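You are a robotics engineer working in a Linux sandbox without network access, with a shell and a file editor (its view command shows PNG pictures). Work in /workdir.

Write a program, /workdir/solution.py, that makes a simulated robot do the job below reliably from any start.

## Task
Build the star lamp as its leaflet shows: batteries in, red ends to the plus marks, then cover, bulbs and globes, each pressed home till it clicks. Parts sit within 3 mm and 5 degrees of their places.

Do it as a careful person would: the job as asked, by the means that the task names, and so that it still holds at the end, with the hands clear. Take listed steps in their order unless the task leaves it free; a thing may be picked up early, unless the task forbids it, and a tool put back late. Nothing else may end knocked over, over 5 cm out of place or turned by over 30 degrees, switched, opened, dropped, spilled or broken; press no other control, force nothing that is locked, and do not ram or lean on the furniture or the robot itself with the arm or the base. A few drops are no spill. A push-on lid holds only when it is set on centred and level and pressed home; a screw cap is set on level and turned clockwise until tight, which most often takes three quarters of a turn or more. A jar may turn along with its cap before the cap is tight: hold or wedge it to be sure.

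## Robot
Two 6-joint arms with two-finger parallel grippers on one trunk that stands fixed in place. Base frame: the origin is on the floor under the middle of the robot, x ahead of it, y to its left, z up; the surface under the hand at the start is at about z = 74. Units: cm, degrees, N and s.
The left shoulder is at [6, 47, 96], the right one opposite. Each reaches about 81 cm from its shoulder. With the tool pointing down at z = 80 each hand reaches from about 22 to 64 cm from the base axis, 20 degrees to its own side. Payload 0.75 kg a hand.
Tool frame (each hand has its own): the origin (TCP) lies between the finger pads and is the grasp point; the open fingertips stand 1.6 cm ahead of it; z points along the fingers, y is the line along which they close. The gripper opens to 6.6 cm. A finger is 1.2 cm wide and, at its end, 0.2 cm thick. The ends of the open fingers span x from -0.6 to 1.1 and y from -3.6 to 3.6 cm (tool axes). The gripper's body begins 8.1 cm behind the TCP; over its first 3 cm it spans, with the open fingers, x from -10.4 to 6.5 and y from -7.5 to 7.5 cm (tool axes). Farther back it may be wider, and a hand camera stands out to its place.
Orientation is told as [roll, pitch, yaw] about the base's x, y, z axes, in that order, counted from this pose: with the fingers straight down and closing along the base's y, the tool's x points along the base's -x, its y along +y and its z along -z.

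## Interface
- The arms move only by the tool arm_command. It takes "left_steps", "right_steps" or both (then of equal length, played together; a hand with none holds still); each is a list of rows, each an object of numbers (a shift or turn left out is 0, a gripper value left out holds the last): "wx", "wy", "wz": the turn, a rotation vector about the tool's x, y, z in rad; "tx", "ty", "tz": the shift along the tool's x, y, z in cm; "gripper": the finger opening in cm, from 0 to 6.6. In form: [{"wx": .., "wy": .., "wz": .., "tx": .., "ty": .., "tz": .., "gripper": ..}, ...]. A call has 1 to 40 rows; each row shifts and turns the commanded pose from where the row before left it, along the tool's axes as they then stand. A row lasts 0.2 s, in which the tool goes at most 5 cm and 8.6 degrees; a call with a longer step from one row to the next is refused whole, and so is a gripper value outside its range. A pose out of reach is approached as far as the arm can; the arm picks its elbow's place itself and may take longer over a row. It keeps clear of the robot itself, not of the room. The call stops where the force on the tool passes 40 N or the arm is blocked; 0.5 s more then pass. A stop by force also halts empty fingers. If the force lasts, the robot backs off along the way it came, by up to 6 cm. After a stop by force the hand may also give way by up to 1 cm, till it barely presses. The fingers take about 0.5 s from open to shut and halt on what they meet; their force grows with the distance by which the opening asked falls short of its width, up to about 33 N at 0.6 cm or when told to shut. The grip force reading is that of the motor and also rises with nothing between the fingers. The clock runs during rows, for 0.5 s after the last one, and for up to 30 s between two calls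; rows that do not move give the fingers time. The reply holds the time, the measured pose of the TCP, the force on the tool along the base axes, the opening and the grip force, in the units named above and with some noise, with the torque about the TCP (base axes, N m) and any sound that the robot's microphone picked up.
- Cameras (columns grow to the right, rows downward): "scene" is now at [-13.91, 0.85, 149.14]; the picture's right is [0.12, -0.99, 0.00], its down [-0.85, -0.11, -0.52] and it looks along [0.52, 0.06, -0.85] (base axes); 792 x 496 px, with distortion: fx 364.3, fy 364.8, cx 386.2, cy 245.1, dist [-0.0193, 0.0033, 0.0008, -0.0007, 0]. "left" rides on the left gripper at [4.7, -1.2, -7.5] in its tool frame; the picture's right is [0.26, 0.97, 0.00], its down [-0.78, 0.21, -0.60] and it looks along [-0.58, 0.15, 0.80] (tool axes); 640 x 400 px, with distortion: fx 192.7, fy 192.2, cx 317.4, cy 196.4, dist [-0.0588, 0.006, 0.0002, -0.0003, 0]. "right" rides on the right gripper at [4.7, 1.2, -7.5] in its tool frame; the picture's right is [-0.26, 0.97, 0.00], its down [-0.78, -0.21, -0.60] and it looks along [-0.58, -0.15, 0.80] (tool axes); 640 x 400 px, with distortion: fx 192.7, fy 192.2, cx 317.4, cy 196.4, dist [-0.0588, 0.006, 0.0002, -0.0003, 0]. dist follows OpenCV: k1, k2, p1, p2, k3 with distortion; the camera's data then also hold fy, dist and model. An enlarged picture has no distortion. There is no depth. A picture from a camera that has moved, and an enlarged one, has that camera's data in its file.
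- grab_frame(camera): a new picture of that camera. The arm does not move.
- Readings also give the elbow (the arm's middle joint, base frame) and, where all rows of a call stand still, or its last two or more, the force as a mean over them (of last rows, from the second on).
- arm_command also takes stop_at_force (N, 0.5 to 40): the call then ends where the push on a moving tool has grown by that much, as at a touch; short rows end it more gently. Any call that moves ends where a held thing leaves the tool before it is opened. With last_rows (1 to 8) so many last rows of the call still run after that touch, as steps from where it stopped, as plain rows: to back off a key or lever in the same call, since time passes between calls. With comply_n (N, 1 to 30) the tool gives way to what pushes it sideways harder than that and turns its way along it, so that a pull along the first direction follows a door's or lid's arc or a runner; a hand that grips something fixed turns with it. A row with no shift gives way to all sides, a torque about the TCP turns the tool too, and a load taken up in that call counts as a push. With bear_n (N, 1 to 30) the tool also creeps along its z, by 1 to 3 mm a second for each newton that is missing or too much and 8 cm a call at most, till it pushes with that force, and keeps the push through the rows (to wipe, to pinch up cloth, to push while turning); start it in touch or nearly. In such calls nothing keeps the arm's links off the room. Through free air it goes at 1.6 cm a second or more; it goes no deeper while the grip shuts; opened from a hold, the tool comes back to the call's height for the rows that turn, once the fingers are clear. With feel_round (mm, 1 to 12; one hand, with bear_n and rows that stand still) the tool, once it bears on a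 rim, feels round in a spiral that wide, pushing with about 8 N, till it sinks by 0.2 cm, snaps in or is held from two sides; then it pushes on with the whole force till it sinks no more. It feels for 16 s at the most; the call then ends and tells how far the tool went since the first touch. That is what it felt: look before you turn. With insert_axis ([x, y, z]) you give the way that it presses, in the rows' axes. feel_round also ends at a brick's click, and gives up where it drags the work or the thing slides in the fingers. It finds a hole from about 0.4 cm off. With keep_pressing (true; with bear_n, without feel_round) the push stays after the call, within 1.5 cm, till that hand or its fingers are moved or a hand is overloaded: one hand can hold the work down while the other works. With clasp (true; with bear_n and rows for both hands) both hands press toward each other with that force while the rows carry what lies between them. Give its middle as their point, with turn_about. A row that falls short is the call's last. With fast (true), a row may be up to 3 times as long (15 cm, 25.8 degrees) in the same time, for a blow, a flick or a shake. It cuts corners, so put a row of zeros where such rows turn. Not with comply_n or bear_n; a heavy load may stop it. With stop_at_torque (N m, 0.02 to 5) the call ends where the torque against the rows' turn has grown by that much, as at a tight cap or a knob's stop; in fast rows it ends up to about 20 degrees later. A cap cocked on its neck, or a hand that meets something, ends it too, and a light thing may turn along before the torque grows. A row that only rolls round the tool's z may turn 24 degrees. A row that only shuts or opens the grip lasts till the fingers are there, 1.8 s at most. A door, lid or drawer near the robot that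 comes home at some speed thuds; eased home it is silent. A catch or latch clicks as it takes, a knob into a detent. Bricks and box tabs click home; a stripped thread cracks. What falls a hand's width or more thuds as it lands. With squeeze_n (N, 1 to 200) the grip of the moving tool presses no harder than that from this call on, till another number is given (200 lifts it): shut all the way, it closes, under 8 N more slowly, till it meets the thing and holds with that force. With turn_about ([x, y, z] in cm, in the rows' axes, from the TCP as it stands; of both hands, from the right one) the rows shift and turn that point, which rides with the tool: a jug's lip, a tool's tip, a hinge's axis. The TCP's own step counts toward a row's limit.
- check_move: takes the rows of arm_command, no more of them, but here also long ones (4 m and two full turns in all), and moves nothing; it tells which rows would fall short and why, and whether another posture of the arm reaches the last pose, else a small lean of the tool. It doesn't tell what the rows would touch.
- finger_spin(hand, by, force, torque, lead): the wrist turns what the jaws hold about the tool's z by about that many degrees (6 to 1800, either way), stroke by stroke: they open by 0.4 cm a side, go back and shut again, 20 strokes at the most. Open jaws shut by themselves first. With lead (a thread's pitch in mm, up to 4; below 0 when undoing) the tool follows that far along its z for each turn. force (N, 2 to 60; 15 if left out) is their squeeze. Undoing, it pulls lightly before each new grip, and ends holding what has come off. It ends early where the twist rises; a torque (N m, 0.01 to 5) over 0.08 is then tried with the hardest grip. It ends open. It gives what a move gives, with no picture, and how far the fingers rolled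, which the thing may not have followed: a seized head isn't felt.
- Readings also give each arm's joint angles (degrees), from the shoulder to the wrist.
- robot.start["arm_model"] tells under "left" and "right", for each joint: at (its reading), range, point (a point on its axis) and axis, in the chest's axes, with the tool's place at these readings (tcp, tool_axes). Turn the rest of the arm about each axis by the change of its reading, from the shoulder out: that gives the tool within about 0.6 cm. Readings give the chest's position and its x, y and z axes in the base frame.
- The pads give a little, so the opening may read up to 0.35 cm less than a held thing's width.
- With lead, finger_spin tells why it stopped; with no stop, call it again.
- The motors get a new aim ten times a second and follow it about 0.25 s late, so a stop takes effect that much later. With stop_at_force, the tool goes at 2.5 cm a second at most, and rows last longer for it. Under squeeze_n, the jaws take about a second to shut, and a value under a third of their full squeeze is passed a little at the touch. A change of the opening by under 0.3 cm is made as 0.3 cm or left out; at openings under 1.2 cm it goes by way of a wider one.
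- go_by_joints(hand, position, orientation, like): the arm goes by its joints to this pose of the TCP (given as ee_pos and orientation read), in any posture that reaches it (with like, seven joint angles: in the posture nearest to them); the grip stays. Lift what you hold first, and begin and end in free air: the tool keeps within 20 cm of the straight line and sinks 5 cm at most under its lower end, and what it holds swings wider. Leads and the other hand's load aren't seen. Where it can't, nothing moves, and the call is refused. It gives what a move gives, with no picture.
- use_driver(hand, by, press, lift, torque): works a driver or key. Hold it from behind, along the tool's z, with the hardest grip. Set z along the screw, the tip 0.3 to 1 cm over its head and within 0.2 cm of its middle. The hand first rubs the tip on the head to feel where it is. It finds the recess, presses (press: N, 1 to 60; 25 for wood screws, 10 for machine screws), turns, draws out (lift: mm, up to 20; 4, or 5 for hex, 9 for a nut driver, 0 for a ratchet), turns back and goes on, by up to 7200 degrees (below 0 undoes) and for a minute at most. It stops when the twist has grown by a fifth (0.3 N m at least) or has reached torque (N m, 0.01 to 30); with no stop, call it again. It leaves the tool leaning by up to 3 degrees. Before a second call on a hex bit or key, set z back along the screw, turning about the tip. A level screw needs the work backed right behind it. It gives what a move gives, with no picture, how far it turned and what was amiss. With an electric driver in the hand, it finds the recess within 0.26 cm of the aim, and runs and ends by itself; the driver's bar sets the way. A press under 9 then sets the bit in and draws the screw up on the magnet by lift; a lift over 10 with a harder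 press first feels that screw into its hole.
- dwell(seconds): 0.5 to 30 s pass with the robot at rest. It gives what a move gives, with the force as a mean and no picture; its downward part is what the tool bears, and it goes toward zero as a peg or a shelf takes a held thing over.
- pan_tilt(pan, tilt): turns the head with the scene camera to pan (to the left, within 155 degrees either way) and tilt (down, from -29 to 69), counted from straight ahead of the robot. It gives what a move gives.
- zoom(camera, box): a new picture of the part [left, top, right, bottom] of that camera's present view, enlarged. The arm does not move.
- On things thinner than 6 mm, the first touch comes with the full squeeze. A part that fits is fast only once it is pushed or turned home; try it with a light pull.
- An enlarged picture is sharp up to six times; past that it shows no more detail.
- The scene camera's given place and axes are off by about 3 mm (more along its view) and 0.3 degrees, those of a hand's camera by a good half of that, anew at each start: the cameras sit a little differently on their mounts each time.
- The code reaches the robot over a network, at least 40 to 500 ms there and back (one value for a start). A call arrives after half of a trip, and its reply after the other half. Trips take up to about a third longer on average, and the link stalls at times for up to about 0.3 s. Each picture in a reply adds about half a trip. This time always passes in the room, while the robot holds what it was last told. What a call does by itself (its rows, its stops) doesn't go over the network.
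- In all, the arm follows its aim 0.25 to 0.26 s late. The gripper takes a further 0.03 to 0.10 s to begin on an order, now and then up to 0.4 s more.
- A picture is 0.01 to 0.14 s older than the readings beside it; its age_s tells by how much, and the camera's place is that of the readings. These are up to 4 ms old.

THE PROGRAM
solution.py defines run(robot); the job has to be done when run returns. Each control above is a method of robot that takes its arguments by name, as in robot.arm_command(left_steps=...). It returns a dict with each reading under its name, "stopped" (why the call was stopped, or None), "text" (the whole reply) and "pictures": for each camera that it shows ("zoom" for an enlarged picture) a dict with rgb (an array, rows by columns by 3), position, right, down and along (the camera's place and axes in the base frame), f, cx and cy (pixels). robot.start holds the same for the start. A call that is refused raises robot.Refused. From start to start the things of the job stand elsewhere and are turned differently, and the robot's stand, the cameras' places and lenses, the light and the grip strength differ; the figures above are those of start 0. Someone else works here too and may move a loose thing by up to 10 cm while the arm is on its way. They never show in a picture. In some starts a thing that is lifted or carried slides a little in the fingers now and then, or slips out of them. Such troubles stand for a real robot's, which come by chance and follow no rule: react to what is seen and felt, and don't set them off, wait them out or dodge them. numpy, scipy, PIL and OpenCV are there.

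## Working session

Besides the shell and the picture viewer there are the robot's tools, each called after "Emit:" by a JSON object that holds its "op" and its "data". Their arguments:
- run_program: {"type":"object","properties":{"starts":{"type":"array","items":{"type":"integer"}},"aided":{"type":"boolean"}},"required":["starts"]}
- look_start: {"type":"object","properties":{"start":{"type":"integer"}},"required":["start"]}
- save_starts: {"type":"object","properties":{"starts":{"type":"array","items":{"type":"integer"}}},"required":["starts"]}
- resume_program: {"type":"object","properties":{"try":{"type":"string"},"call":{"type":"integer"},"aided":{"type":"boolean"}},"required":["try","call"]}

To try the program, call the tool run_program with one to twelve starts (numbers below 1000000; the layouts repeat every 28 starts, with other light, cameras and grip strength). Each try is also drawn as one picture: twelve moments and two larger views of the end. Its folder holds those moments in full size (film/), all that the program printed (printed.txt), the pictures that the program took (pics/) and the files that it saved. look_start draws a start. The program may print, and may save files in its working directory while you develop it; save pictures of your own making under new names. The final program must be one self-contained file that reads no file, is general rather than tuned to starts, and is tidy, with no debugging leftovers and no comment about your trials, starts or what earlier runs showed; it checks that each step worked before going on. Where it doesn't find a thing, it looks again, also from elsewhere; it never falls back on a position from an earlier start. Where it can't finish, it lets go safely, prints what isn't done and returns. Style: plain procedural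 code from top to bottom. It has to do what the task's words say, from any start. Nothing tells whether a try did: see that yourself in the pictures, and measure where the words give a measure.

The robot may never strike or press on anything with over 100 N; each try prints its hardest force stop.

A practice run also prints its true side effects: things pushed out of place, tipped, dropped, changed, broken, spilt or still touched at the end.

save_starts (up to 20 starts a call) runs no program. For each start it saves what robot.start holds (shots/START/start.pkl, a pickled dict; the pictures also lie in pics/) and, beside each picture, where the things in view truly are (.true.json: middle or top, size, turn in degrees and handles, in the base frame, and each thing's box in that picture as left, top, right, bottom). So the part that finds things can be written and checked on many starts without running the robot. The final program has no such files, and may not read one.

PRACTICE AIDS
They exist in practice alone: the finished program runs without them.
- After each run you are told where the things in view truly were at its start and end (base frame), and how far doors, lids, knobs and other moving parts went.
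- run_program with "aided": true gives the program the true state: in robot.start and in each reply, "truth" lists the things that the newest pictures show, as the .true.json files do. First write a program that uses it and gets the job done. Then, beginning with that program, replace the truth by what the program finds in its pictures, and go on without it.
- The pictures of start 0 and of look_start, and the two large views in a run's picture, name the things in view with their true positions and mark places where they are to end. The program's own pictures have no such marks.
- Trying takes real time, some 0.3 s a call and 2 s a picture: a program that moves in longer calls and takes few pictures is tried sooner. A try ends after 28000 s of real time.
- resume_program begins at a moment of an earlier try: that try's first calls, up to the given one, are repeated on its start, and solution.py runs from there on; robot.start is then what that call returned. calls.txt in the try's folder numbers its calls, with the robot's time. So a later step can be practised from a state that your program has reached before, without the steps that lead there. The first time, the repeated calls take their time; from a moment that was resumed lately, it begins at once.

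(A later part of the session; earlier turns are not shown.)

Emit:
{"op": "run_program", "data": {"starts": [0]}}

```text
start 0: the program ran to its end; ended at 7 s after 13 calls; force stops 0; side effects: none; picture: runs/004_start0/film.png
truly, at the start (base frame, cm): marquee star middle [56.1, 0.0, 76.7], turned -90.0 degrees; green battery middle [33.1, -19.8, 74.7], turned -155.0 degrees; green battery middle [40.9, -12.5, 75.6], turned -15.0 degrees; battery cover middle [43.4, -36.2, 75.9], turned -90.0 degrees; amber bulb middle [49.0, 16.0, 75.6], turned 15.0 degrees; amber bulb middle [37.7, 18.8, 74.6], turned -147.0 degrees; amber bulb middle [41.5, 18.6, 75.5], turned 67.0 degrees; amber bulb middle [50.3, 31.9, 75.5], turned -14.0 degrees; amber bulb middle [44.1, 37.3, 75.5], turned -96.0 degrees; white globe middle [54.8, 32.2, 76.7], turned 39.0 degrees; white globe middle [64.9, 33.2, 76.7], turned 54.0 degrees; white globe middle [61.5, -15.8, 76.7], turned -32.0 degrees; white globe middle [68.7, -24.0, 76.7], turned -53.0 degrees; white globe middle [70.3, -32.2, 76.7], turned 75.0 degrees; star lamp board middle [56.2, 0.0, 74.9], turned -90.0 degrees
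truly, at the end (base frame, cm): marquee star middle [56.1, 0.0, 76.7], turned -90.0 degrees; green battery middle [33.1, -19.8, 74.7], turned -155.0 degrees; green battery middle [40.9, -12.5, 75.6], turned -15.0 degrees; battery cover middle [43.4, -36.2, 75.9], turned -90.0 degrees; amber bulb middle [49.0, 16.0, 75.6], turned 15.0 degrees; amber bulb middle [37.7, 18.8, 74.6], turned -147.0 degrees; amber bulb middle [41.5, 18.6, 75.5], turned 67.0 degrees; amber bulb middle [50.3, 31.9, 75.5], turned -14.0 degrees; amber bulb middle [44.1, 37.3, 75.5], turned -96.0 degrees; white globe middle [54.8, 32.2, 76.7], turned 39.0 degrees; white globe middle [64.9, 33.2, 76.7], turned 54.0 degrees; white globe middle [61.5, -15.8, 76.7], turned -32.0 degrees; white globe middle [68.7, -24.0, 76.7], turned -53.0 degrees; white globe middle [70.3, -32.2, 76.7], turned 75.0 degrees
.59
left_finger_force: 0.1
left_joint angles: [-7.6, -21.2, 0.0, 108.3, 0.5, 93.6, -7.6]
left_elbow: [0.71, 46.3, 126.1]
right_ee_pos: [30.04, -50.06, 107.26]
right_orientation: [0.8, 1.0, 0.1]
right_force: [1.5, 0.3, -6.1]
right_moment: [-0.12, -0.25, -0.04]
right_width: 6.59
right_finger_force: 0.0
right_joint angles: [-7.8, -21.3, 0.0, 109.2, 0.7, 93.2, -7.9]
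right_elbow: [0.7, -46.29, 126.1]
left joints allow a turn about the tool's z of: [160.0, -180.0]
right joints allow a turn about the tool's z of: [180.0, -160.0]
chest position: [-0.01, 0.01, 96.0]
chest axes: [[1.0, 0.0, 0.0], [0.0, 1.0, 0.0], [0.0, 0.0, 1.0]]
head pan, tilt: [7.1, 58.4]
dict_keys([])
time_s: 4.3
left_ee_pos: [30.23, 50.12, 107.69]
left_orientation: [-0.7, 0.5, 0.1]
left_force: [5.4, 0.5, 1.5]
left_moment: [0.12, -0.07, 0.03]
left_width: 6.59
left_finger_force: 0.1
left_joint angles: [-7.8, -21.2, 0.0, 108.3, 0.6, 93.6, -7.7]
left_elbow: [0.71, 46.3, 126.1]
right_ee_pos: [30.05, -50.16, 107.33]
right_orientation: [0.8, 0.9, 0.0]
right_force: [1.4, 0.7, -4.8]
right_moment: [-0.08, -0.22, -0.03]
right_width: 6.59
right_finger_force: 0.0
right_joint angles: [-8.1, -21.3, 0.0, 109.1, 0.7, 93.3, -8.1]
right_elbow: [0.7, -46.2, 126.09]
chest position: [-0.01, 0.01, 96.0]
chest axes: [[1.0, 0.0, 0.0], [0.0, 1.0, 0.0], [0.0, 0.0, 1.0]]
head pan, tilt: [0.0, 45.0]
taken
3.73 times; it has an f, cx and cy of its own (498, 792, 3) 1358.5 395.1 529.1 [ 7.078e-01  2.000e-04 -7.064e-01]
7.87 times; it has an f, cx and cy of its own (498, 792, 3) 2866.1 651.3 984.9 [ 7.078e-01  2.000e-04 -7.064e-01]
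7.86 times; it has an f, cx and cy of its own (498, 792, 3) 2862.3 138.5 983.6 [ 7.078e-01  2.000e-04 -7.064e-01]
7.90 times; it has an f, cx and cy of its own (498, 792, 3) 2877.7 629.3 663.0 [ 7.078e-01  2.000e-04 -7.064e-01]
7.89 times; it has an f, cx and cy of its own (498, 792, 3) 2873.9 160.5 662.8 [ 7.078e-01  2.000e-04 -7.064e-01]
6.47 times; it has an f, cx and cy of its own (498, 792, 3) 2357.4 395.1 158.6 [ 7.078e-01  2.000e-04 -7.064e-01]
14.25 times; it has an f, cx and cy of its own (498, 792, 3) 5189.7 394.1 49.5 [ 7.078e-01  2.000e-04 -7.064e-01]
5.38 times; it has an f, cx and cy of its own (498, 792, 3) 1959.8 916.0 -22.5 [ 7.078e-01  2.000e-04 -7.064e-01]
4.43 times; it has an f, cx and cy of its own (498, 792, 3) 1612.5 -44.3 -17.3 [ 7.078e-01  2.000e-04 -7.064e-01]
5.37 times; it has an f, cx and cy of its own (498, 792, 3) 1958.0 -72.7 202.9 [ 7.078e-01  2.000e-04 -7.064e-01]
```

```bash
cd /workdir; ls -R runs/004_start0; cat runs/004_start0/calls.txt; python3 -c "
import cv2,numpy as np,glob
f=sorted(glob.glob('runs/004_start0/pics/*zoom*.png'))
ims=[cv2.imread(x) for x in f]
cv2.imwrite('pics/m.png',np.vstack([np.hstack(ims[i:i+2]) for i in (1,3)]))
cv2.imwrite('pics/m2.png',np.vstack([np.hstack(ims[i:i+2]) for i in (5,7)]+[np.hstack([ims[9],ims[0]])]))"
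```

```text
runs/004_start0:
calls.txt
film
film.png
pics
printed.txt
solution.py

runs/004_start0/film:
00_0s.png
01_0s.png
02_0s.png
03_4s.png
04_4s.png
05_4s.png
06_4s.png
07_4s.png
08_4s.png
09_7s.png
10_7s.png
11_7s.png

runs/004_start0/pics:
000_left.json
000_left.png
000_right.json
000_right.png
000_scene.json
000_scene.png
003_scene.json
003_scene.png
004_zoom.json
004_zoom.png
005_zoom.json
005_zoom.png
006_zoom.json
006_zoom.png
007_zoom.json
007_zoom.png
008_zoom.json
008_zoom.png
009_zoom.json
009_zoom.png
010_zoom.json
010_zoom.png
011_zoom.json
011_zoom.png
012_zoom.json
012_zoom.png
013_zoom.json
013_zoom.png
1 3.0 s arm_command
2 4.3 s pan_tilt
3 4.4 s grab_frame
4 4.6 s zoom
5 4.8 s zoom
6 5.0 s zoom
7 5.2 s zoom
8 5.4 s zoom
9 5.6 s zoom
10 5.8 s zoom
11 6.0 s zoom
12 6.2 s zoom
13 6.4 s zoom
```

View /workdir/pics/m.png

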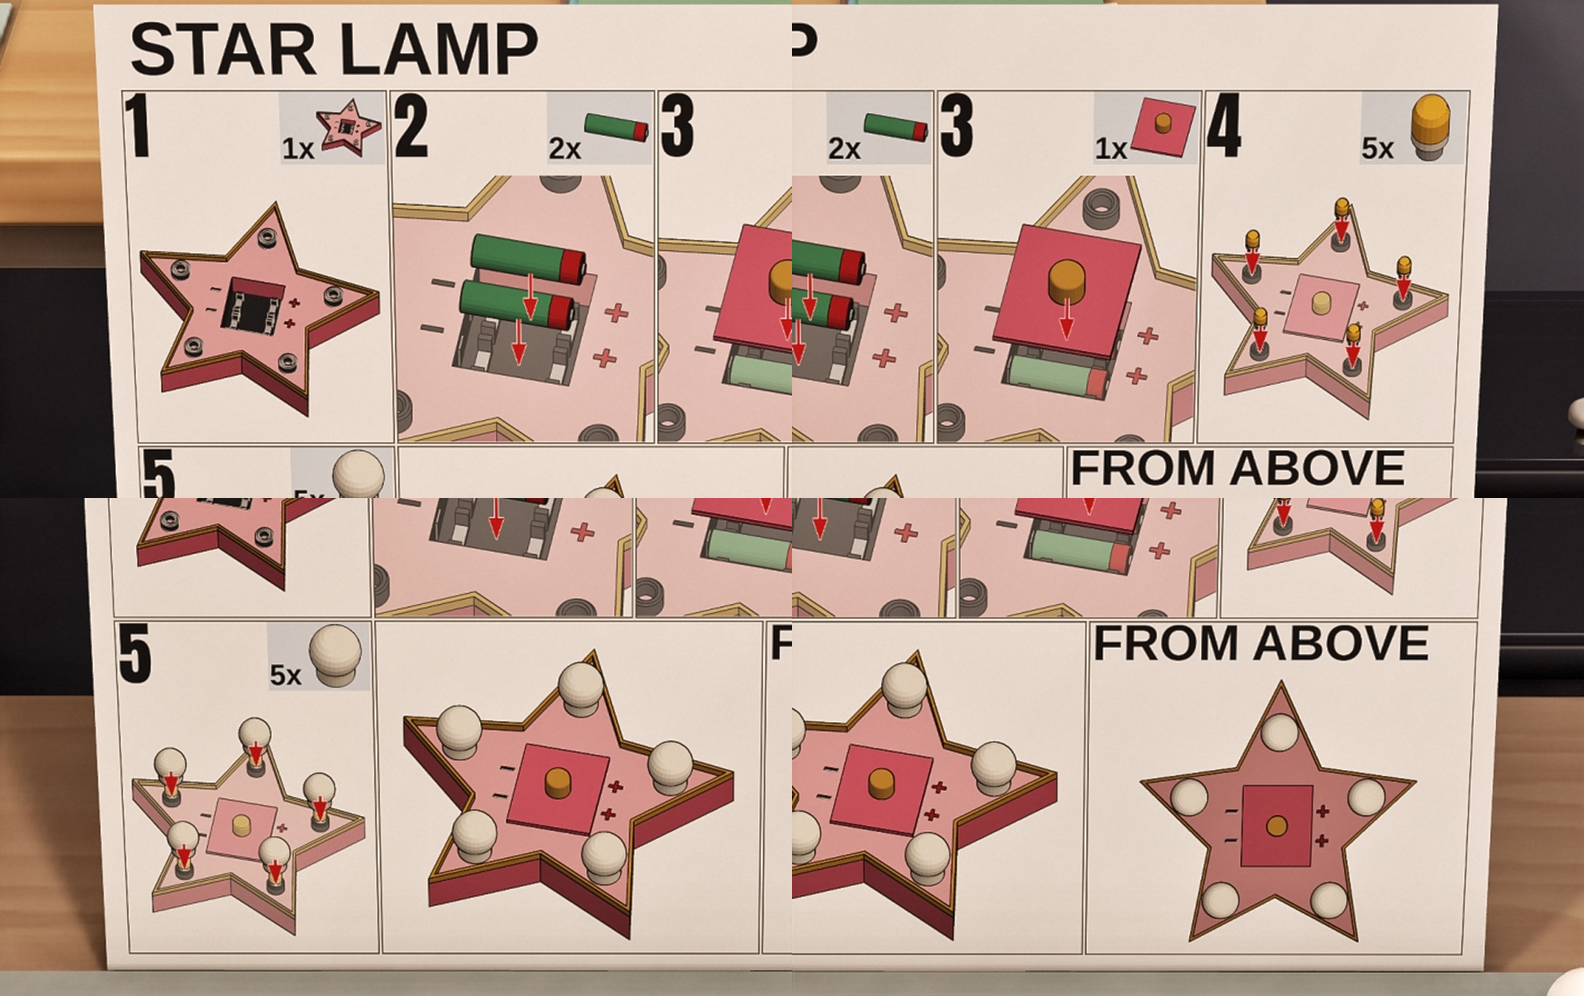

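View /workdir/pics/m2.png

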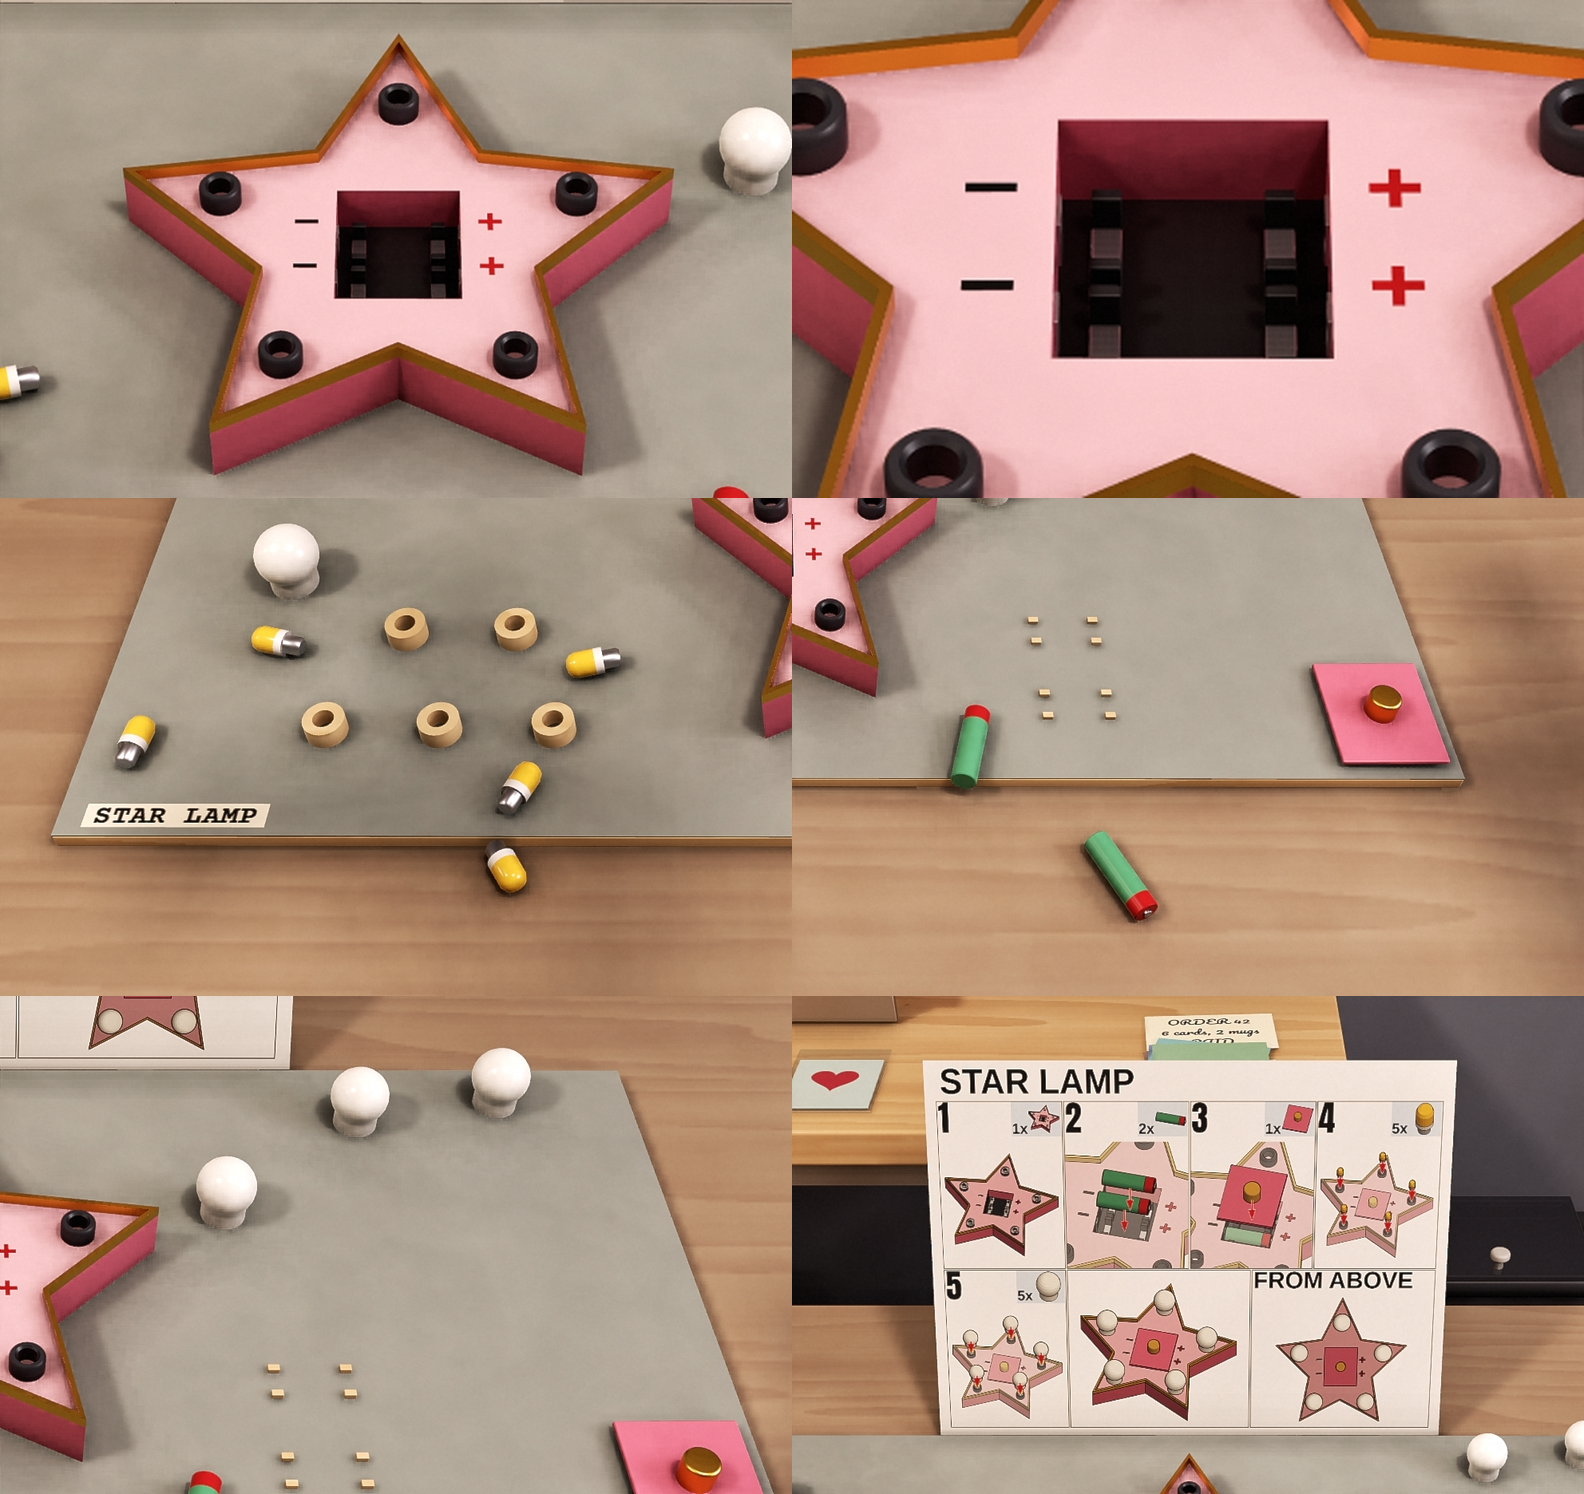

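```bash
cd /workdir; mkdir -p dev; cat > dev/base.py <<'E'
import numpy as np, pickle, cv2, time
from scipy.spatial.transform import Rotation as Rot
np.set_printoptions(precision=2,suppress=True,linewidth=160)
R0=np.diag([-1.,1.,-1.])
LOG=[]
def pose(r,h):
    return np.array(r[h+'_ee_pos']), Rot.from_euler('xyz',r[h+'_orientation'],degrees=True).as_matrix()@R0
def ori(az,tilt,roll=0):
    return Rot.from_euler('z',az,degrees=True).as_matrix()@Rot.from_euler('y',-tilt,degrees=True).as_matrix()@R0@Rot.from_euler('z',roll,degrees=True).as_matrix()
def rows_to(p0,Ra,p1,Rb,n=None,step=3.,g=None):
    rv=Rot.from_matrix(Ra.T@Rb).as_rotvec()
    if n is None: n=max(1,int(np.ceil(max(np.linalg.norm(p1-p0)/step,np.linalg.norm(rv)/.13))))
    rows=[];rv=rv/n;R=Ra
    for i in range(n):
        t=R.T@(p1-p0)/n
        rows.append(dict(tx=t[0],ty=t[1],tz=t[2],wx=rv[0],wy=rv[1],wz=rv[2]))
        if g is not None: rows[-1]['gripper']=g
        R=R@Rot.from_rotvec(rv).as_matrix()
    return rows
def proj(c,P):
    d=np.array(P)-c['position'];z=d@c['along']
    return c['cx']+c['f']*(d@c['right'])/z,c['cy']+c['f']*(d@c['down'])/z
CMD={}
def init(robot):
    for h in ('left','right'): CMD[h]=pose(robot.start,h)
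def go(robot,h,p,R=None,n=None,step=3.,g=None,say=True,**kw):
    p=np.array(p,float); R=CMD[h][1] if R is None else R
    r=robot.arm_command(**{h+'_steps':rows_to(*CMD[h],p,R,n,step,g)},**kw)
    CMD[h]=(p,R)
    q,Q=pose(r,h)
    if say: print(h,'t',r['time_s'],'cmd',p,'err',q-p,np.degrees(Rot.from_matrix(Q@R.T).as_rotvec()),'F',r[h+'_force'],'w',r[h+'_width'],r['stopped'] or '')
    LOG.append(('go',h,p,R,{k:v for k,v in r.items() if k!='pictures'}))
    return r
def zoom_at(robot,cam,c,P,w):
    u,v=proj(c,P)
    return robot.zoom(camera=cam,box=[u-w,v-w*.625,u+w,v+w*.625])
E
cat dev/base.py - > solution.py <<'E'
def run(robot):
    init(robot)
    go(robot,'left',[30,50,108],R0)
    r=robot.pan_tilt(pan=0,tilt=45)
    go(robot,'right',[38,-10,95],ori(90,45))
    for i in range(3): go(robot,'right',[38,-10,95])
    c=robot.grab_frame(camera='scene')['pictures']['scene']
    zoom_at(robot,'scene',c,[38,-16,101],110)
    go(robot,'right',[38,-10,95],g=0,n=3)
    zoom_at(robot,'scene',c,[38,-12,97],50)
    go(robot,'right',[38,-10,95],ori(90,0),g=6.6)
    zoom_at(robot,'scene',c,[38,-10,103],130)
    # small steps
    go(robot,'right',[54,-3,88],ori(42,40))
    r=robot.grab_frame(camera='right');print(r.keys())
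    for d in ([.1,0,0],[0,.1,0],[0,0,.1]):
        p=np.array([54,-3,88.])
        for k in [1,2,3,4,5,6,5,4,3,2,1,0,-1,-2,-3,0]:
            go(robot,'right',p+k*np.array(d))
    r=go(robot,'right',p,g=0,n=3);print(r['text'])
    r=robot.grab_frame(camera='right')
    r=robot.grab_frame(camera='scene')
    print(robot.check_move(right_steps=rows_to(*CMD['right'],np.array([66,0,81.]),ori(40,30),3))['text'])
E
```

```text
(no output)
```

Emit:
{"op": "run_program", "data": {"starts": [0]}}

```text
start 0: the program ran to its end; ended at 60 s after 66 calls; force stops 0; side effects: none; picture: runs/005_start0/film.png
truly, at the start (base frame, cm): marquee star middle [56.1, 0.0, 76.7], turned -90.0 degrees; green battery middle [33.1, -19.8, 74.7], turned -155.0 degrees; green battery middle [40.9, -12.5, 75.6], turned -15.0 degrees; battery cover middle [43.4, -36.2, 75.9], turned -90.0 degrees; amber bulb middle [49.0, 16.0, 75.6], turned 15.0 degrees; amber bulb middle [37.7, 18.8, 74.6], turned -147.0 degrees; amber bulb middle [41.5, 18.6, 75.5], turned 67.0 degrees; amber bulb middle [50.3, 31.9, 75.5], turned -14.0 degrees; amber bulb middle [44.1, 37.3, 75.5], turned -96.0 degrees; white globe middle [54.8, 32.2, 76.7], turned 39.0 degrees; white globe middle [64.9, 33.2, 76.7], turned 54.0 degrees; white globe middle [61.5, -15.8, 76.7], turned -32.0 degrees; white globe middle [68.7, -24.0, 76.7], turned -53.0 degrees; white globe middle [70.3, -32.2, 76.7], turned 75.0 degrees; star lamp board middle [56.2, 0.0, 74.9], turned -90.0 degrees
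truly, at the end (base frame, cm): marquee star middle [56.1, 0.0, 76.7], turned -90.0 degrees; green battery middle [33.1, -19.8, 74.7], turned -155.0 degrees; green battery middle [40.9, -12.5, 75.6], turned -15.0 degrees; battery cover middle [43.4, -36.2, 75.9], turned -90.0 degrees; amber bulb middle [49.0, 16.0, 75.6], turned 15.0 degrees; amber bulb middle [37.7, 18.8, 74.6], turned -147.0 degrees; amber bulb middle [41.5, 18.6, 75.5], turned 67.0 degrees; amber bulb middle [50.3, 31.9, 75.5], turned -14.0 degrees; amber bulb middle [44.1, 37.3, 75.5], turned -96.0 degrees; white globe middle [54.8, 32.2, 76.7], turned 39.0 degrees; white globe middle [64.9, 33.2, 76.7], turned 54.0 degrees; white globe middle [61.5, -15.8, 76.7], turned -32.0 degrees; white globe middle [68.7, -24.0, 76.7], turned -53.0 degrees; white globe middle [70.3, -32.2, 76.7], turned 75.0 degrees; star lamp board middle [56.2, 0.0, 74.9], turned -90.0 degrees; star lamp leaflet middle [83.3, 0.0, 87.3], turned -90.0 degrees
9, -2.3, -2.4] w 6.59 
right t 47.6 cmd [54.  -3.  88.4] err [-0.15 -0.23 -1.11] [-0.62  0.92  0.03] F [-0.2, -1.0, -2.7] w 6.59 
right t 48.5 cmd [54.  -3.  88.5] err [-0.19 -0.24 -1.22] [-0.75  1.07  0.03] F [-4.8, -4.3, -3.1] w 6.59 
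right t 49.3 cmd [54.  -3.  88.6] err [-0.19 -0.23 -1.28] [-0.75  1.07  0.03] F [-4.1, -4.5, -3.3] w 6.59 
right t 50.1 cmd [54.  -3.  88.5] err [-0.18 -0.23 -1.13] [-0.75  1.07  0.03] F [-2.9, -3.8, -2.7] w 6.59 
right t 51.0 cmd [54.  -3.  88.4] err [-0.17 -0.21 -0.99] [-0.75  1.07  0.03] F [-4.6, -3.2, -1.7] w 6.59 
right t 51.8 cmd [54.  -3.  88.3] err [-0.15 -0.19 -0.85] [-0.69  1.    0.03] F [-3.3, -3.2, -0.9] w 6.59 
right t 52.6 cmd [54.  -3.  88.2] err [-0.14 -0.17 -0.72] [-0.69  1.    0.13] F [-2.8, -2.9, -0.6] w 6.59 
right t 53.5 cmd [54.  -3.  88.1] err [-0.07 -0.12 -0.57] [-0.49  0.77  0.13] F [1.6, 1.5, -0.2] w 6.59 
right t 54.3 cmd [54. -3. 88.] err [-0.06 -0.1  -0.45] [-0.42  0.7   0.13] F [-0.5, -0.2, 0.5] w 6.59 
right t 55.1 cmd [54.  -3.  87.9] err [-0.04 -0.08 -0.33] [-0.35  0.62  0.13] F [0.4, 0.2, 0.5] w 6.59 
right t 56.0 cmd [54.  -3.  87.8] err [-0.04 -0.07 -0.21] [-0.35  0.62  0.13] F [-0.2, -1.3, 1.5] w 6.59 
right t 56.8 cmd [54.  -3.  87.7] err [ 0.04 -0.01 -0.06] [-0.09  0.33  0.13] F [2.3, 2.3, 1.8] w 6.59 
right t 57.6 cmd [54. -3. 88.] err [ 0.03 -0.01 -0.37] [-0.09  0.33  0.13] F [-0.6, -1.7, -0.7] w 6.59 
right t 59.3 cmd [54. -3. 88.] err [ 0.   -0.1  -0.41] [-0.52  0.34 -0.03] F [-3.7, -4.4, -1.3] w 0.0 
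time_s: 59.3
left_ee_pos: [30.03, 50.18, 107.88]
left_orientation: [-0.8, 0.3, 0.2]
left_force: [0.7, -0.3, -0.2]
left_mean force: [1.23, 0.09, 0.12]
left_moment: [0.03, 0.02, 0.05]
left_width: 6.59
left_finger_force: 0.1
left_joint angles: [-8.1, -21.7, 0.0, 108.3, 0.7, 93.8, -7.9]
left_elbow: [0.51, 46.2, 126.1]
right_ee_pos: [54.0, -3.1, 87.59]
right_orientation: [-0.2, -39.4, 42.1]
right_force: [-3.7, -4.4, -1.3]
right_mean force: [-1.78, -2.34, -0.22]
right_moment: [0.16, -0.21, 0.04]
right_width: 0.0
right_finger_force: 25.0
right_joint angles: [42.6, 42.2, 0.0, 69.8, -1.0, 28.8, 1.2]
right_elbow: [24.13, -30.4, 114.19]
right joints allow a turn about the tool's z of: [170.0, -170.0]
chest position: [-0.01, 0.01, 96.0]
chest axes: [[1.0, 0.0, 0.0], [0.0, 1.0, 0.0], [0.0, 0.0, 1.0]]
head pan, tilt: [0.0, 45.0]
right hand would fall short: row 2, 3 (row 2: joint 2 at its end (1 is at the shoulder); short by 1.3 cm and 1.0 degrees; no clear posture reaches the last pose from here)
```

```bash
cd /workdir; head -52 runs/005_start0/printed.txt; ls runs/005_start0/pics; cat > dev/mont.py <<'E'
import cv2,numpy as np,sys,glob,os
def mont(files,out='/workdir/pics/m.png',cols=2,w=792):
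    ims=[]
    for f in files:
        im=cv2.imread(f) if isinstance(f,str) else f
        im=cv2.resize(im,(w,int(w*.63)),interpolation=cv2.INTER_AREA if im.shape[1]>w else cv2.INTER_CUBIC)
        if isinstance(f,str): cv2.putText(im,os.path.basename(f)[:-4],(4,16),0,.5,(0,255,255),1)
        ims.append(im)
    while len(ims)%cols: ims.append(ims[0]*0)
    cv2.imwrite(out,np.vstack([np.hstack(ims[i:i+cols]) for i in range(0,len(ims),cols)]))
if __name__=='__main__':
    a=sys.argv[1:];cols=2
    if a[0].isdigit(): cols=int(a[0]);a=a[1:]
    mont([f for f in a if not os.path.basename(f).startswith('000_')],cols=cols,w=1584//cols)
E
python3 dev/mont.py runs/005_start0/pics/*zoom.png runs/005_start0/pics/*right.png runs/005_start0/pics/06*scene.png
```

```text
left t 3.0 cmd [ 30.  50. 108.] err [ 0.22  0.06 -0.33] [-0.6  0.6  0. ] F [4.9, 0.6, -1.3] w 6.59 
right t 7.7 cmd [ 38. -10.  95.] err [-0.16 -0.06  0.45] [ 0.   -0.57 -0.37] F [-6.5, -3.9, -0.2] w 6.59 
right t 8.6 cmd [ 38. -10.  95.] err [-0.19 -0.08  0.4 ] [ 0.   -0.35 -0.15] F [-8.0, -4.0, -0.3] w 6.59 
right t 9.4 cmd [ 38. -10.  95.] err [-0.17 -0.07  0.41] [ 0.1  -0.35 -0.15] F [-7.4, -4.3, -0.5] w 6.59 
right t 10.3 cmd [ 38. -10.  95.] err [-0.16 -0.07  0.43] [ 0.1  -0.35 -0.15] F [-7.4, -3.4, 0.1] w 6.59 
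right t 12.3 cmd [ 38. -10.  95.] err [-0.13 -0.02  0.48] [ 0.3  -0.56  0.03] F [-4.2, -3.0, 0.1] w 0.0 
right t 14.6 cmd [ 38. -10.  95.] err [-0.06 -0.1   0.35] [ 0.7 -0.2 -0.2] F [-8.1, -9.3, -2.6] w 6.59 
right t 17.2 cmd [54. -3. 88.] err [-0.31 -0.1   0.28] [-0.28  0.42  0.36] F [-9.4, -8.7, 0.7] w 6.59 
dict_keys(['stopped', 'text', 'taken', 'pictures'])
right t 18.2 cmd [54.1 -3.  88. ] err [-0.18  0.02  0.37] [0.05 0.18 0.23] F [-8.5, -8.7, 1.8] w 6.59 
right t 19.1 cmd [54.2 -3.  88. ] err [-0.18 -0.03  0.38] [0.05 0.18 0.13] F [-10.5, -9.4, 0.9] w 6.59 
right t 19.9 cmd [54.3 -3.  88. ] err [-0.17 -0.06  0.33] [0.05 0.18 0.13] F [-10.1, -9.1, 0.9] w 6.59 
right t 20.7 cmd [54.4 -3.  88. ] err [-0.18  0.04  0.37] [0.18 0.03 0.13] F [-10.4, -9.4, 0.3] w 6.59 
right t 21.6 cmd [54.5 -3.  88. ] err [-0.16  0.03  0.31] [0.18 0.03 0.13] F [-9.9, -9.2, -0.3] w 6.59 
right t 22.4 cmd [54.6 -3.  88. ] err [-0.14  0.03  0.35] [ 0.12 -0.02  0.06] F [-10.5, -9.5, 0.4] w 6.59 
right t 23.3 cmd [54.5 -3.  88. ] err [-0.02  0.03  0.36] [ 0.12 -0.02  0.06] F [-8.1, -6.5, 1.3] w 6.59 
right t 24.1 cmd [54.4 -3.  88. ] err [0.08 0.04 0.36] [ 0.12 -0.02  0.06] F [-1.6, -2.3, 1.7] w 6.59 
right t 24.9 cmd [54.3 -3.  88. ] err [0.17 0.03 0.34] [0.18 0.03 0.13] F [3.0, 2.3, 2.2] w 6.59 
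right t 25.8 cmd [54.2 -3.  88. ] err [ 0.16 -0.03  0.12] [-0.02  0.25  0.03] F [5.1, 4.9, 2.0] w 6.59 
right t 26.6 cmd [54.1 -3.  88. ] err [ 0.16 -0.04 -0.04] [-0.09  0.33  0.03] F [5.9, 4.7, 1.1] w 6.59 
right t 27.4 cmd [54. -3. 88.] err [ 0.11 -0.12 -0.35] [-0.29  0.55  0.03] F [6.7, 5.3, 1.3] w 6.59 
right t 28.3 cmd [53.9 -3.  88. ] err [ 0.12 -0.11 -0.37] [-0.29  0.55  0.03] F [5.2, 4.8, 0.8] w 6.59 
right t 29.1 cmd [53.8 -3.  88. ] err [ 0.15 -0.05 -0.5 ] [-0.35  0.62  0.03] F [7.1, 6.0, 0.7] w 6.59 
right t 29.9 cmd [53.7 -3.  88. ] err [ 0.13 -0.05 -0.61] [-0.42  0.7   0.03] F [8.4, 5.7, 0.5] w 6.59 
right t 30.8 cmd [54. -3. 88.] err [-0.17 -0.05 -0.61] [-0.42  0.7   0.13] F [-2.4, -1.0, -1.3] w 6.59 
right t 31.6 cmd [54.  -2.9 88. ] err [-0.16 -0.14 -0.6 ] [-0.42  0.7   0.13] F [-6.7, -6.1, -1.7] w 6.59 
right t 32.5 cmd [54.  -2.8 88. ] err [-0.06 -0.17 -0.41] [-0.29  0.55  0.13] F [-7.2, -6.0, -0.9] w 6.59 
right t 33.3 cmd [54.  -2.7 88. ] err [-0.04 -0.21 -0.32] [-0.22  0.47  0.03] F [-7.9, -7.9, -1.1] w 6.59 
right t 34.1 cmd [54.  -2.6 88. ] err [-0.01 -0.25 -0.2 ] [-0.15  0.4   0.03] F [-8.1, -8.8, -0.6] w 6.59 
right t 35.0 cmd [54.  -2.5 88. ] err [-0.01 -0.24 -0.04] [-0.14  0.27  0.06] F [-8.7, -9.3, 0.0] w 6.59 
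right t 35.8 cmd [54.  -2.4 88. ] err [-0.05 -0.23 -0.02] [-0.14  0.27  0.06] F [-8.3, -8.8, -0.5] w 6.59 
right t 36.7 cmd [54.  -2.5 88. ] err [-0.04 -0.12  0.  ] [-0.14  0.27  0.06] F [-8.4, -8.4, -0.3] w 6.59 
right t 37.5 cmd [54.  -2.6 88. ] err [-0.04 -0.01  0.01] [-0.14  0.27  0.06] F [-4.2, -4.8, 1.0] w 6.59 
right t 38.4 cmd [54.  -2.7 88. ] err [-0.04  0.09  0.  ] [-0.14  0.27  0.06] F [3.4, 3.3, 0.9] w 6.59 
right t 39.2 cmd [54.  -2.8 88. ] err [-0.03  0.17 -0.02] [-0.14  0.27  0.16] F [3.2, 4.1, 1.8] w 6.59 
right t 40.0 cmd [54.  -2.9 88. ] err [-0.03  0.12 -0.14] [-0.21  0.35  0.06] F [4.6, 4.7, 2.0] w 6.59 
right t 40.9 cmd [54. -3. 88.] err [-0.01  0.07 -0.29] [-0.29  0.55  0.13] F [6.1, 5.5, 0.4] w 6.59 
right t 41.7 cmd [54.  -3.1 88. ] err [-0.01  0.12 -0.35] [-0.29  0.55  0.13] F [5.6, 5.9, 0.9] w 6.59 
right t 42.6 cmd [54.  -3.2 88. ] err [-0.05  0.07 -0.58] [-0.42  0.7   0.13] F [7.7, 6.8, -0.3] w 6.59 
right t 43.4 cmd [54.  -3.3 88. ] err [-0.1   0.07 -0.74] [-0.49  0.77  0.13] F [7.1, 7.1, 0.5] w 6.59 
right t 44.2 cmd [54. -3. 88.] err [-0.09 -0.25 -0.74] [-0.49  0.77  0.03] F [-2.1, -3.2, -1.0] w 6.59 
right t 45.1 cmd [54.  -3.  88.1] err [-0.1  -0.21 -0.82] [-0.49  0.77  0.03] F [-1.6, -2.1, -1.3] w 6.59 
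right t 45.9 cmd [54.  -3.  88.2] err [-0.11 -0.21 -0.91] [-0.49  0.77  0.03] F [-1.6, -2.5, -2.6] w 6.59 
right t 46.8 cmd [54.  -3.  88.3] err [-0.14 -0.23 -1.02] [-0.55  0.85  0.03] F [-1.9, -2.3, -2.4] w 6.59 
right t 47.6 cmd [54.  -3.  88.4] err [-0.15 -0.23 -1.11] [-0.62  0.92  0.03] F [-0.2, -1.0, -2.7] w 6.59 
right t 48.5 cmd [54.  -3.  88.5] err [-0.19 -0.24 -1.22] [-0.75  1.07  0.03] F [-4.8, -4.3, -3.1] w 6.59 
right t 49.3 cmd [54.  -3.  88.6] err [-0.19 -0.23 -1.28] [-0.75  1.07  0.03] F [-4.1, -4.5, -3.3] w 6.59 
right t 50.1 cmd [54.  -3.  88.5] err [-0.18 -0.23 -1.13] [-0.75  1.07  0.03] F [-2.9, -3.8, -2.7] w 6.59 
right t 51.0 cmd [54.  -3.  88.4] err [-0.17 -0.21 -0.99] [-0.75  1.07  0.03] F [-4.6, -3.2, -1.7] w 6.59 
right t 51.8 cmd [54.  -3.  88.3] err [-0.15 -0.19 -0.85] [-0.69  1.    0.03] F [-3.3, -3.2, -0.9] w 6.59 
right t 52.6 cmd [54.  -3.  88.2] err [-0.14 -0.17 -0.72] [-0.69  1.    0.13] F [-2.8, -2.9, -0.6] w 6.59 
right t 53.5 cmd [54.  -3.  88.1] err [-0.07 -0.12 -0.57] [-0.49  0.77  0.13] F [1.6, 1.5, -0.2] w 6.59 
000_left.json
000_left.png
000_right.json
000_right.png
000_scene.json
000_scene.png
008_scene.json
008_scene.png
009_zoom.json
009_zoom.png
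011_zoom.json
011_zoom.png
013_zoom.json
013_zoom.png
016_right.json
016_right.png
074_right.json
074_right.png
075_scene.json
075_scene.png[ WARN:0@0.062] global loadsave.cpp:275 findDecoder imread_('runs/005_start0/pics/06*scene.png'): can't open/read file: check file path/integrity
Traceback (most recent call last):
  File "/workdir/dev/mont.py", line 14, in <module>
    mont([f for f in a if not os.path.basename(f).startswith('000_')],cols=cols,w=1584//cols)
    ~~~~^^^^^^^^^^^^^^^^^^^^^^^^^^^^^^^^^^^^^^^^^^^^^^^^^^^^^^^^^^^^^^^^^^^^^^^^^^^^^^^^^^^^^
  File "/workdir/dev/mont.py", line 6, in mont
    im=cv2.resize(im,(w,int(w*.63)),interpolation=cv2.INTER_AREA if im.shape[1]>w else cv2.INTER_CUBIC)
                                                                    ^^^^^^^^
AttributeError: 'NoneType' object has no attribute 'shape'
```

View /workdir/pics/m.png

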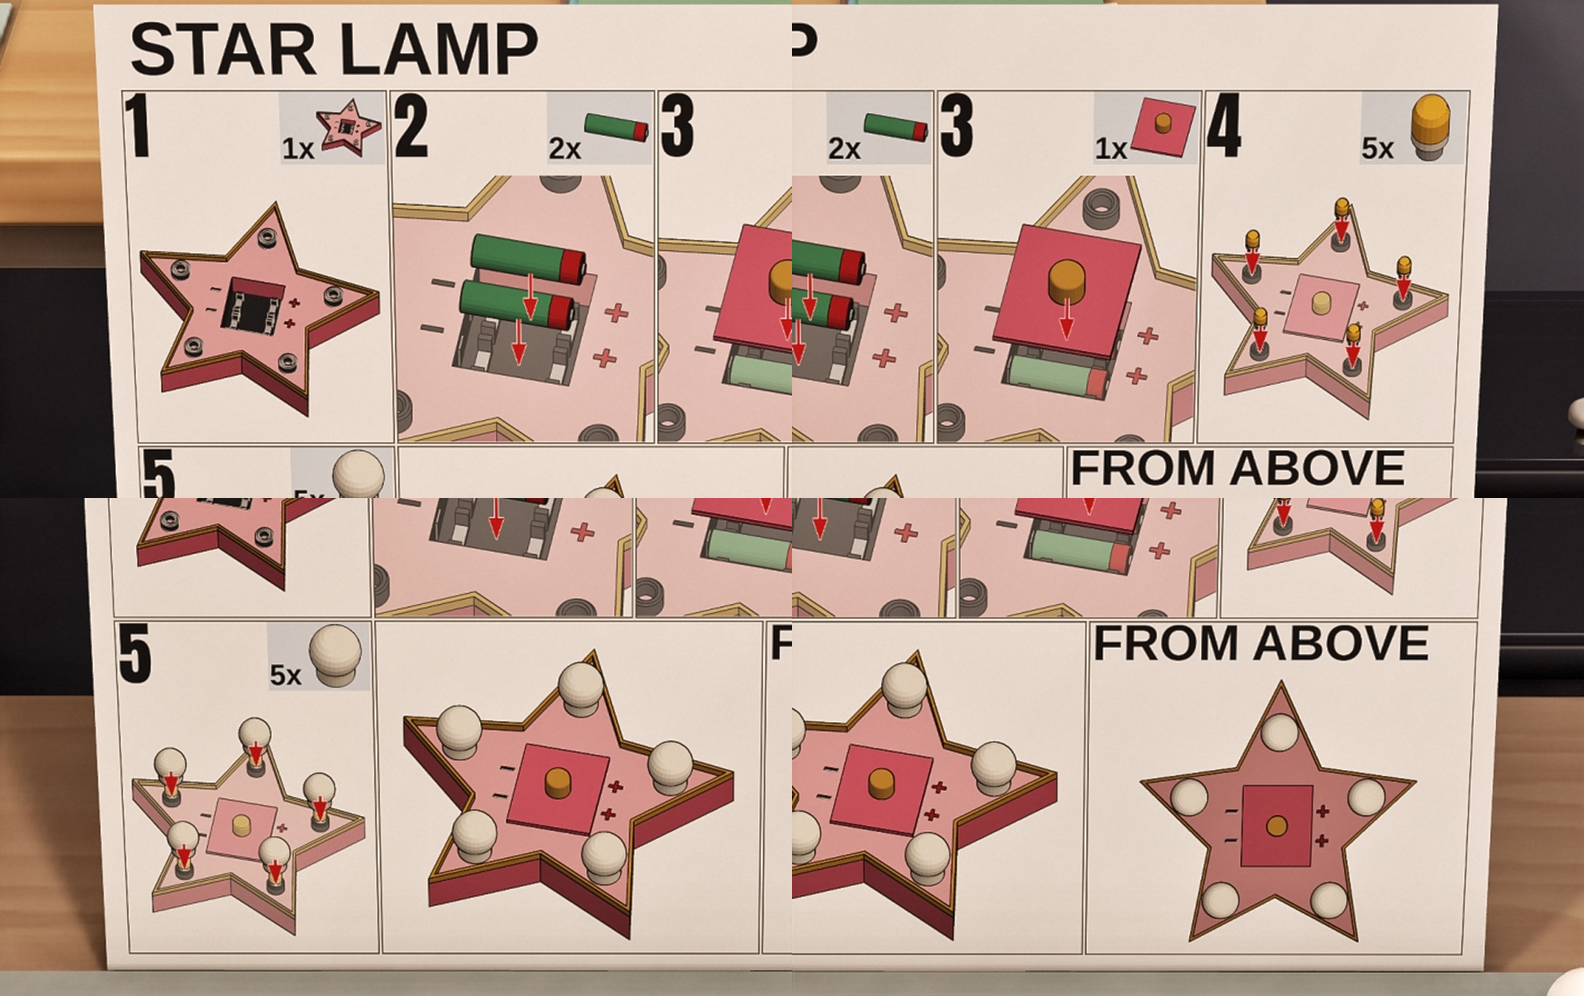

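```bash
cd /workdir; python3 dev/mont.py runs/005_start0/pics/*zoom.png runs/005_start0/pics/*right.png runs/005_start0/pics/075*scene.png
```

```text
(no output)
```

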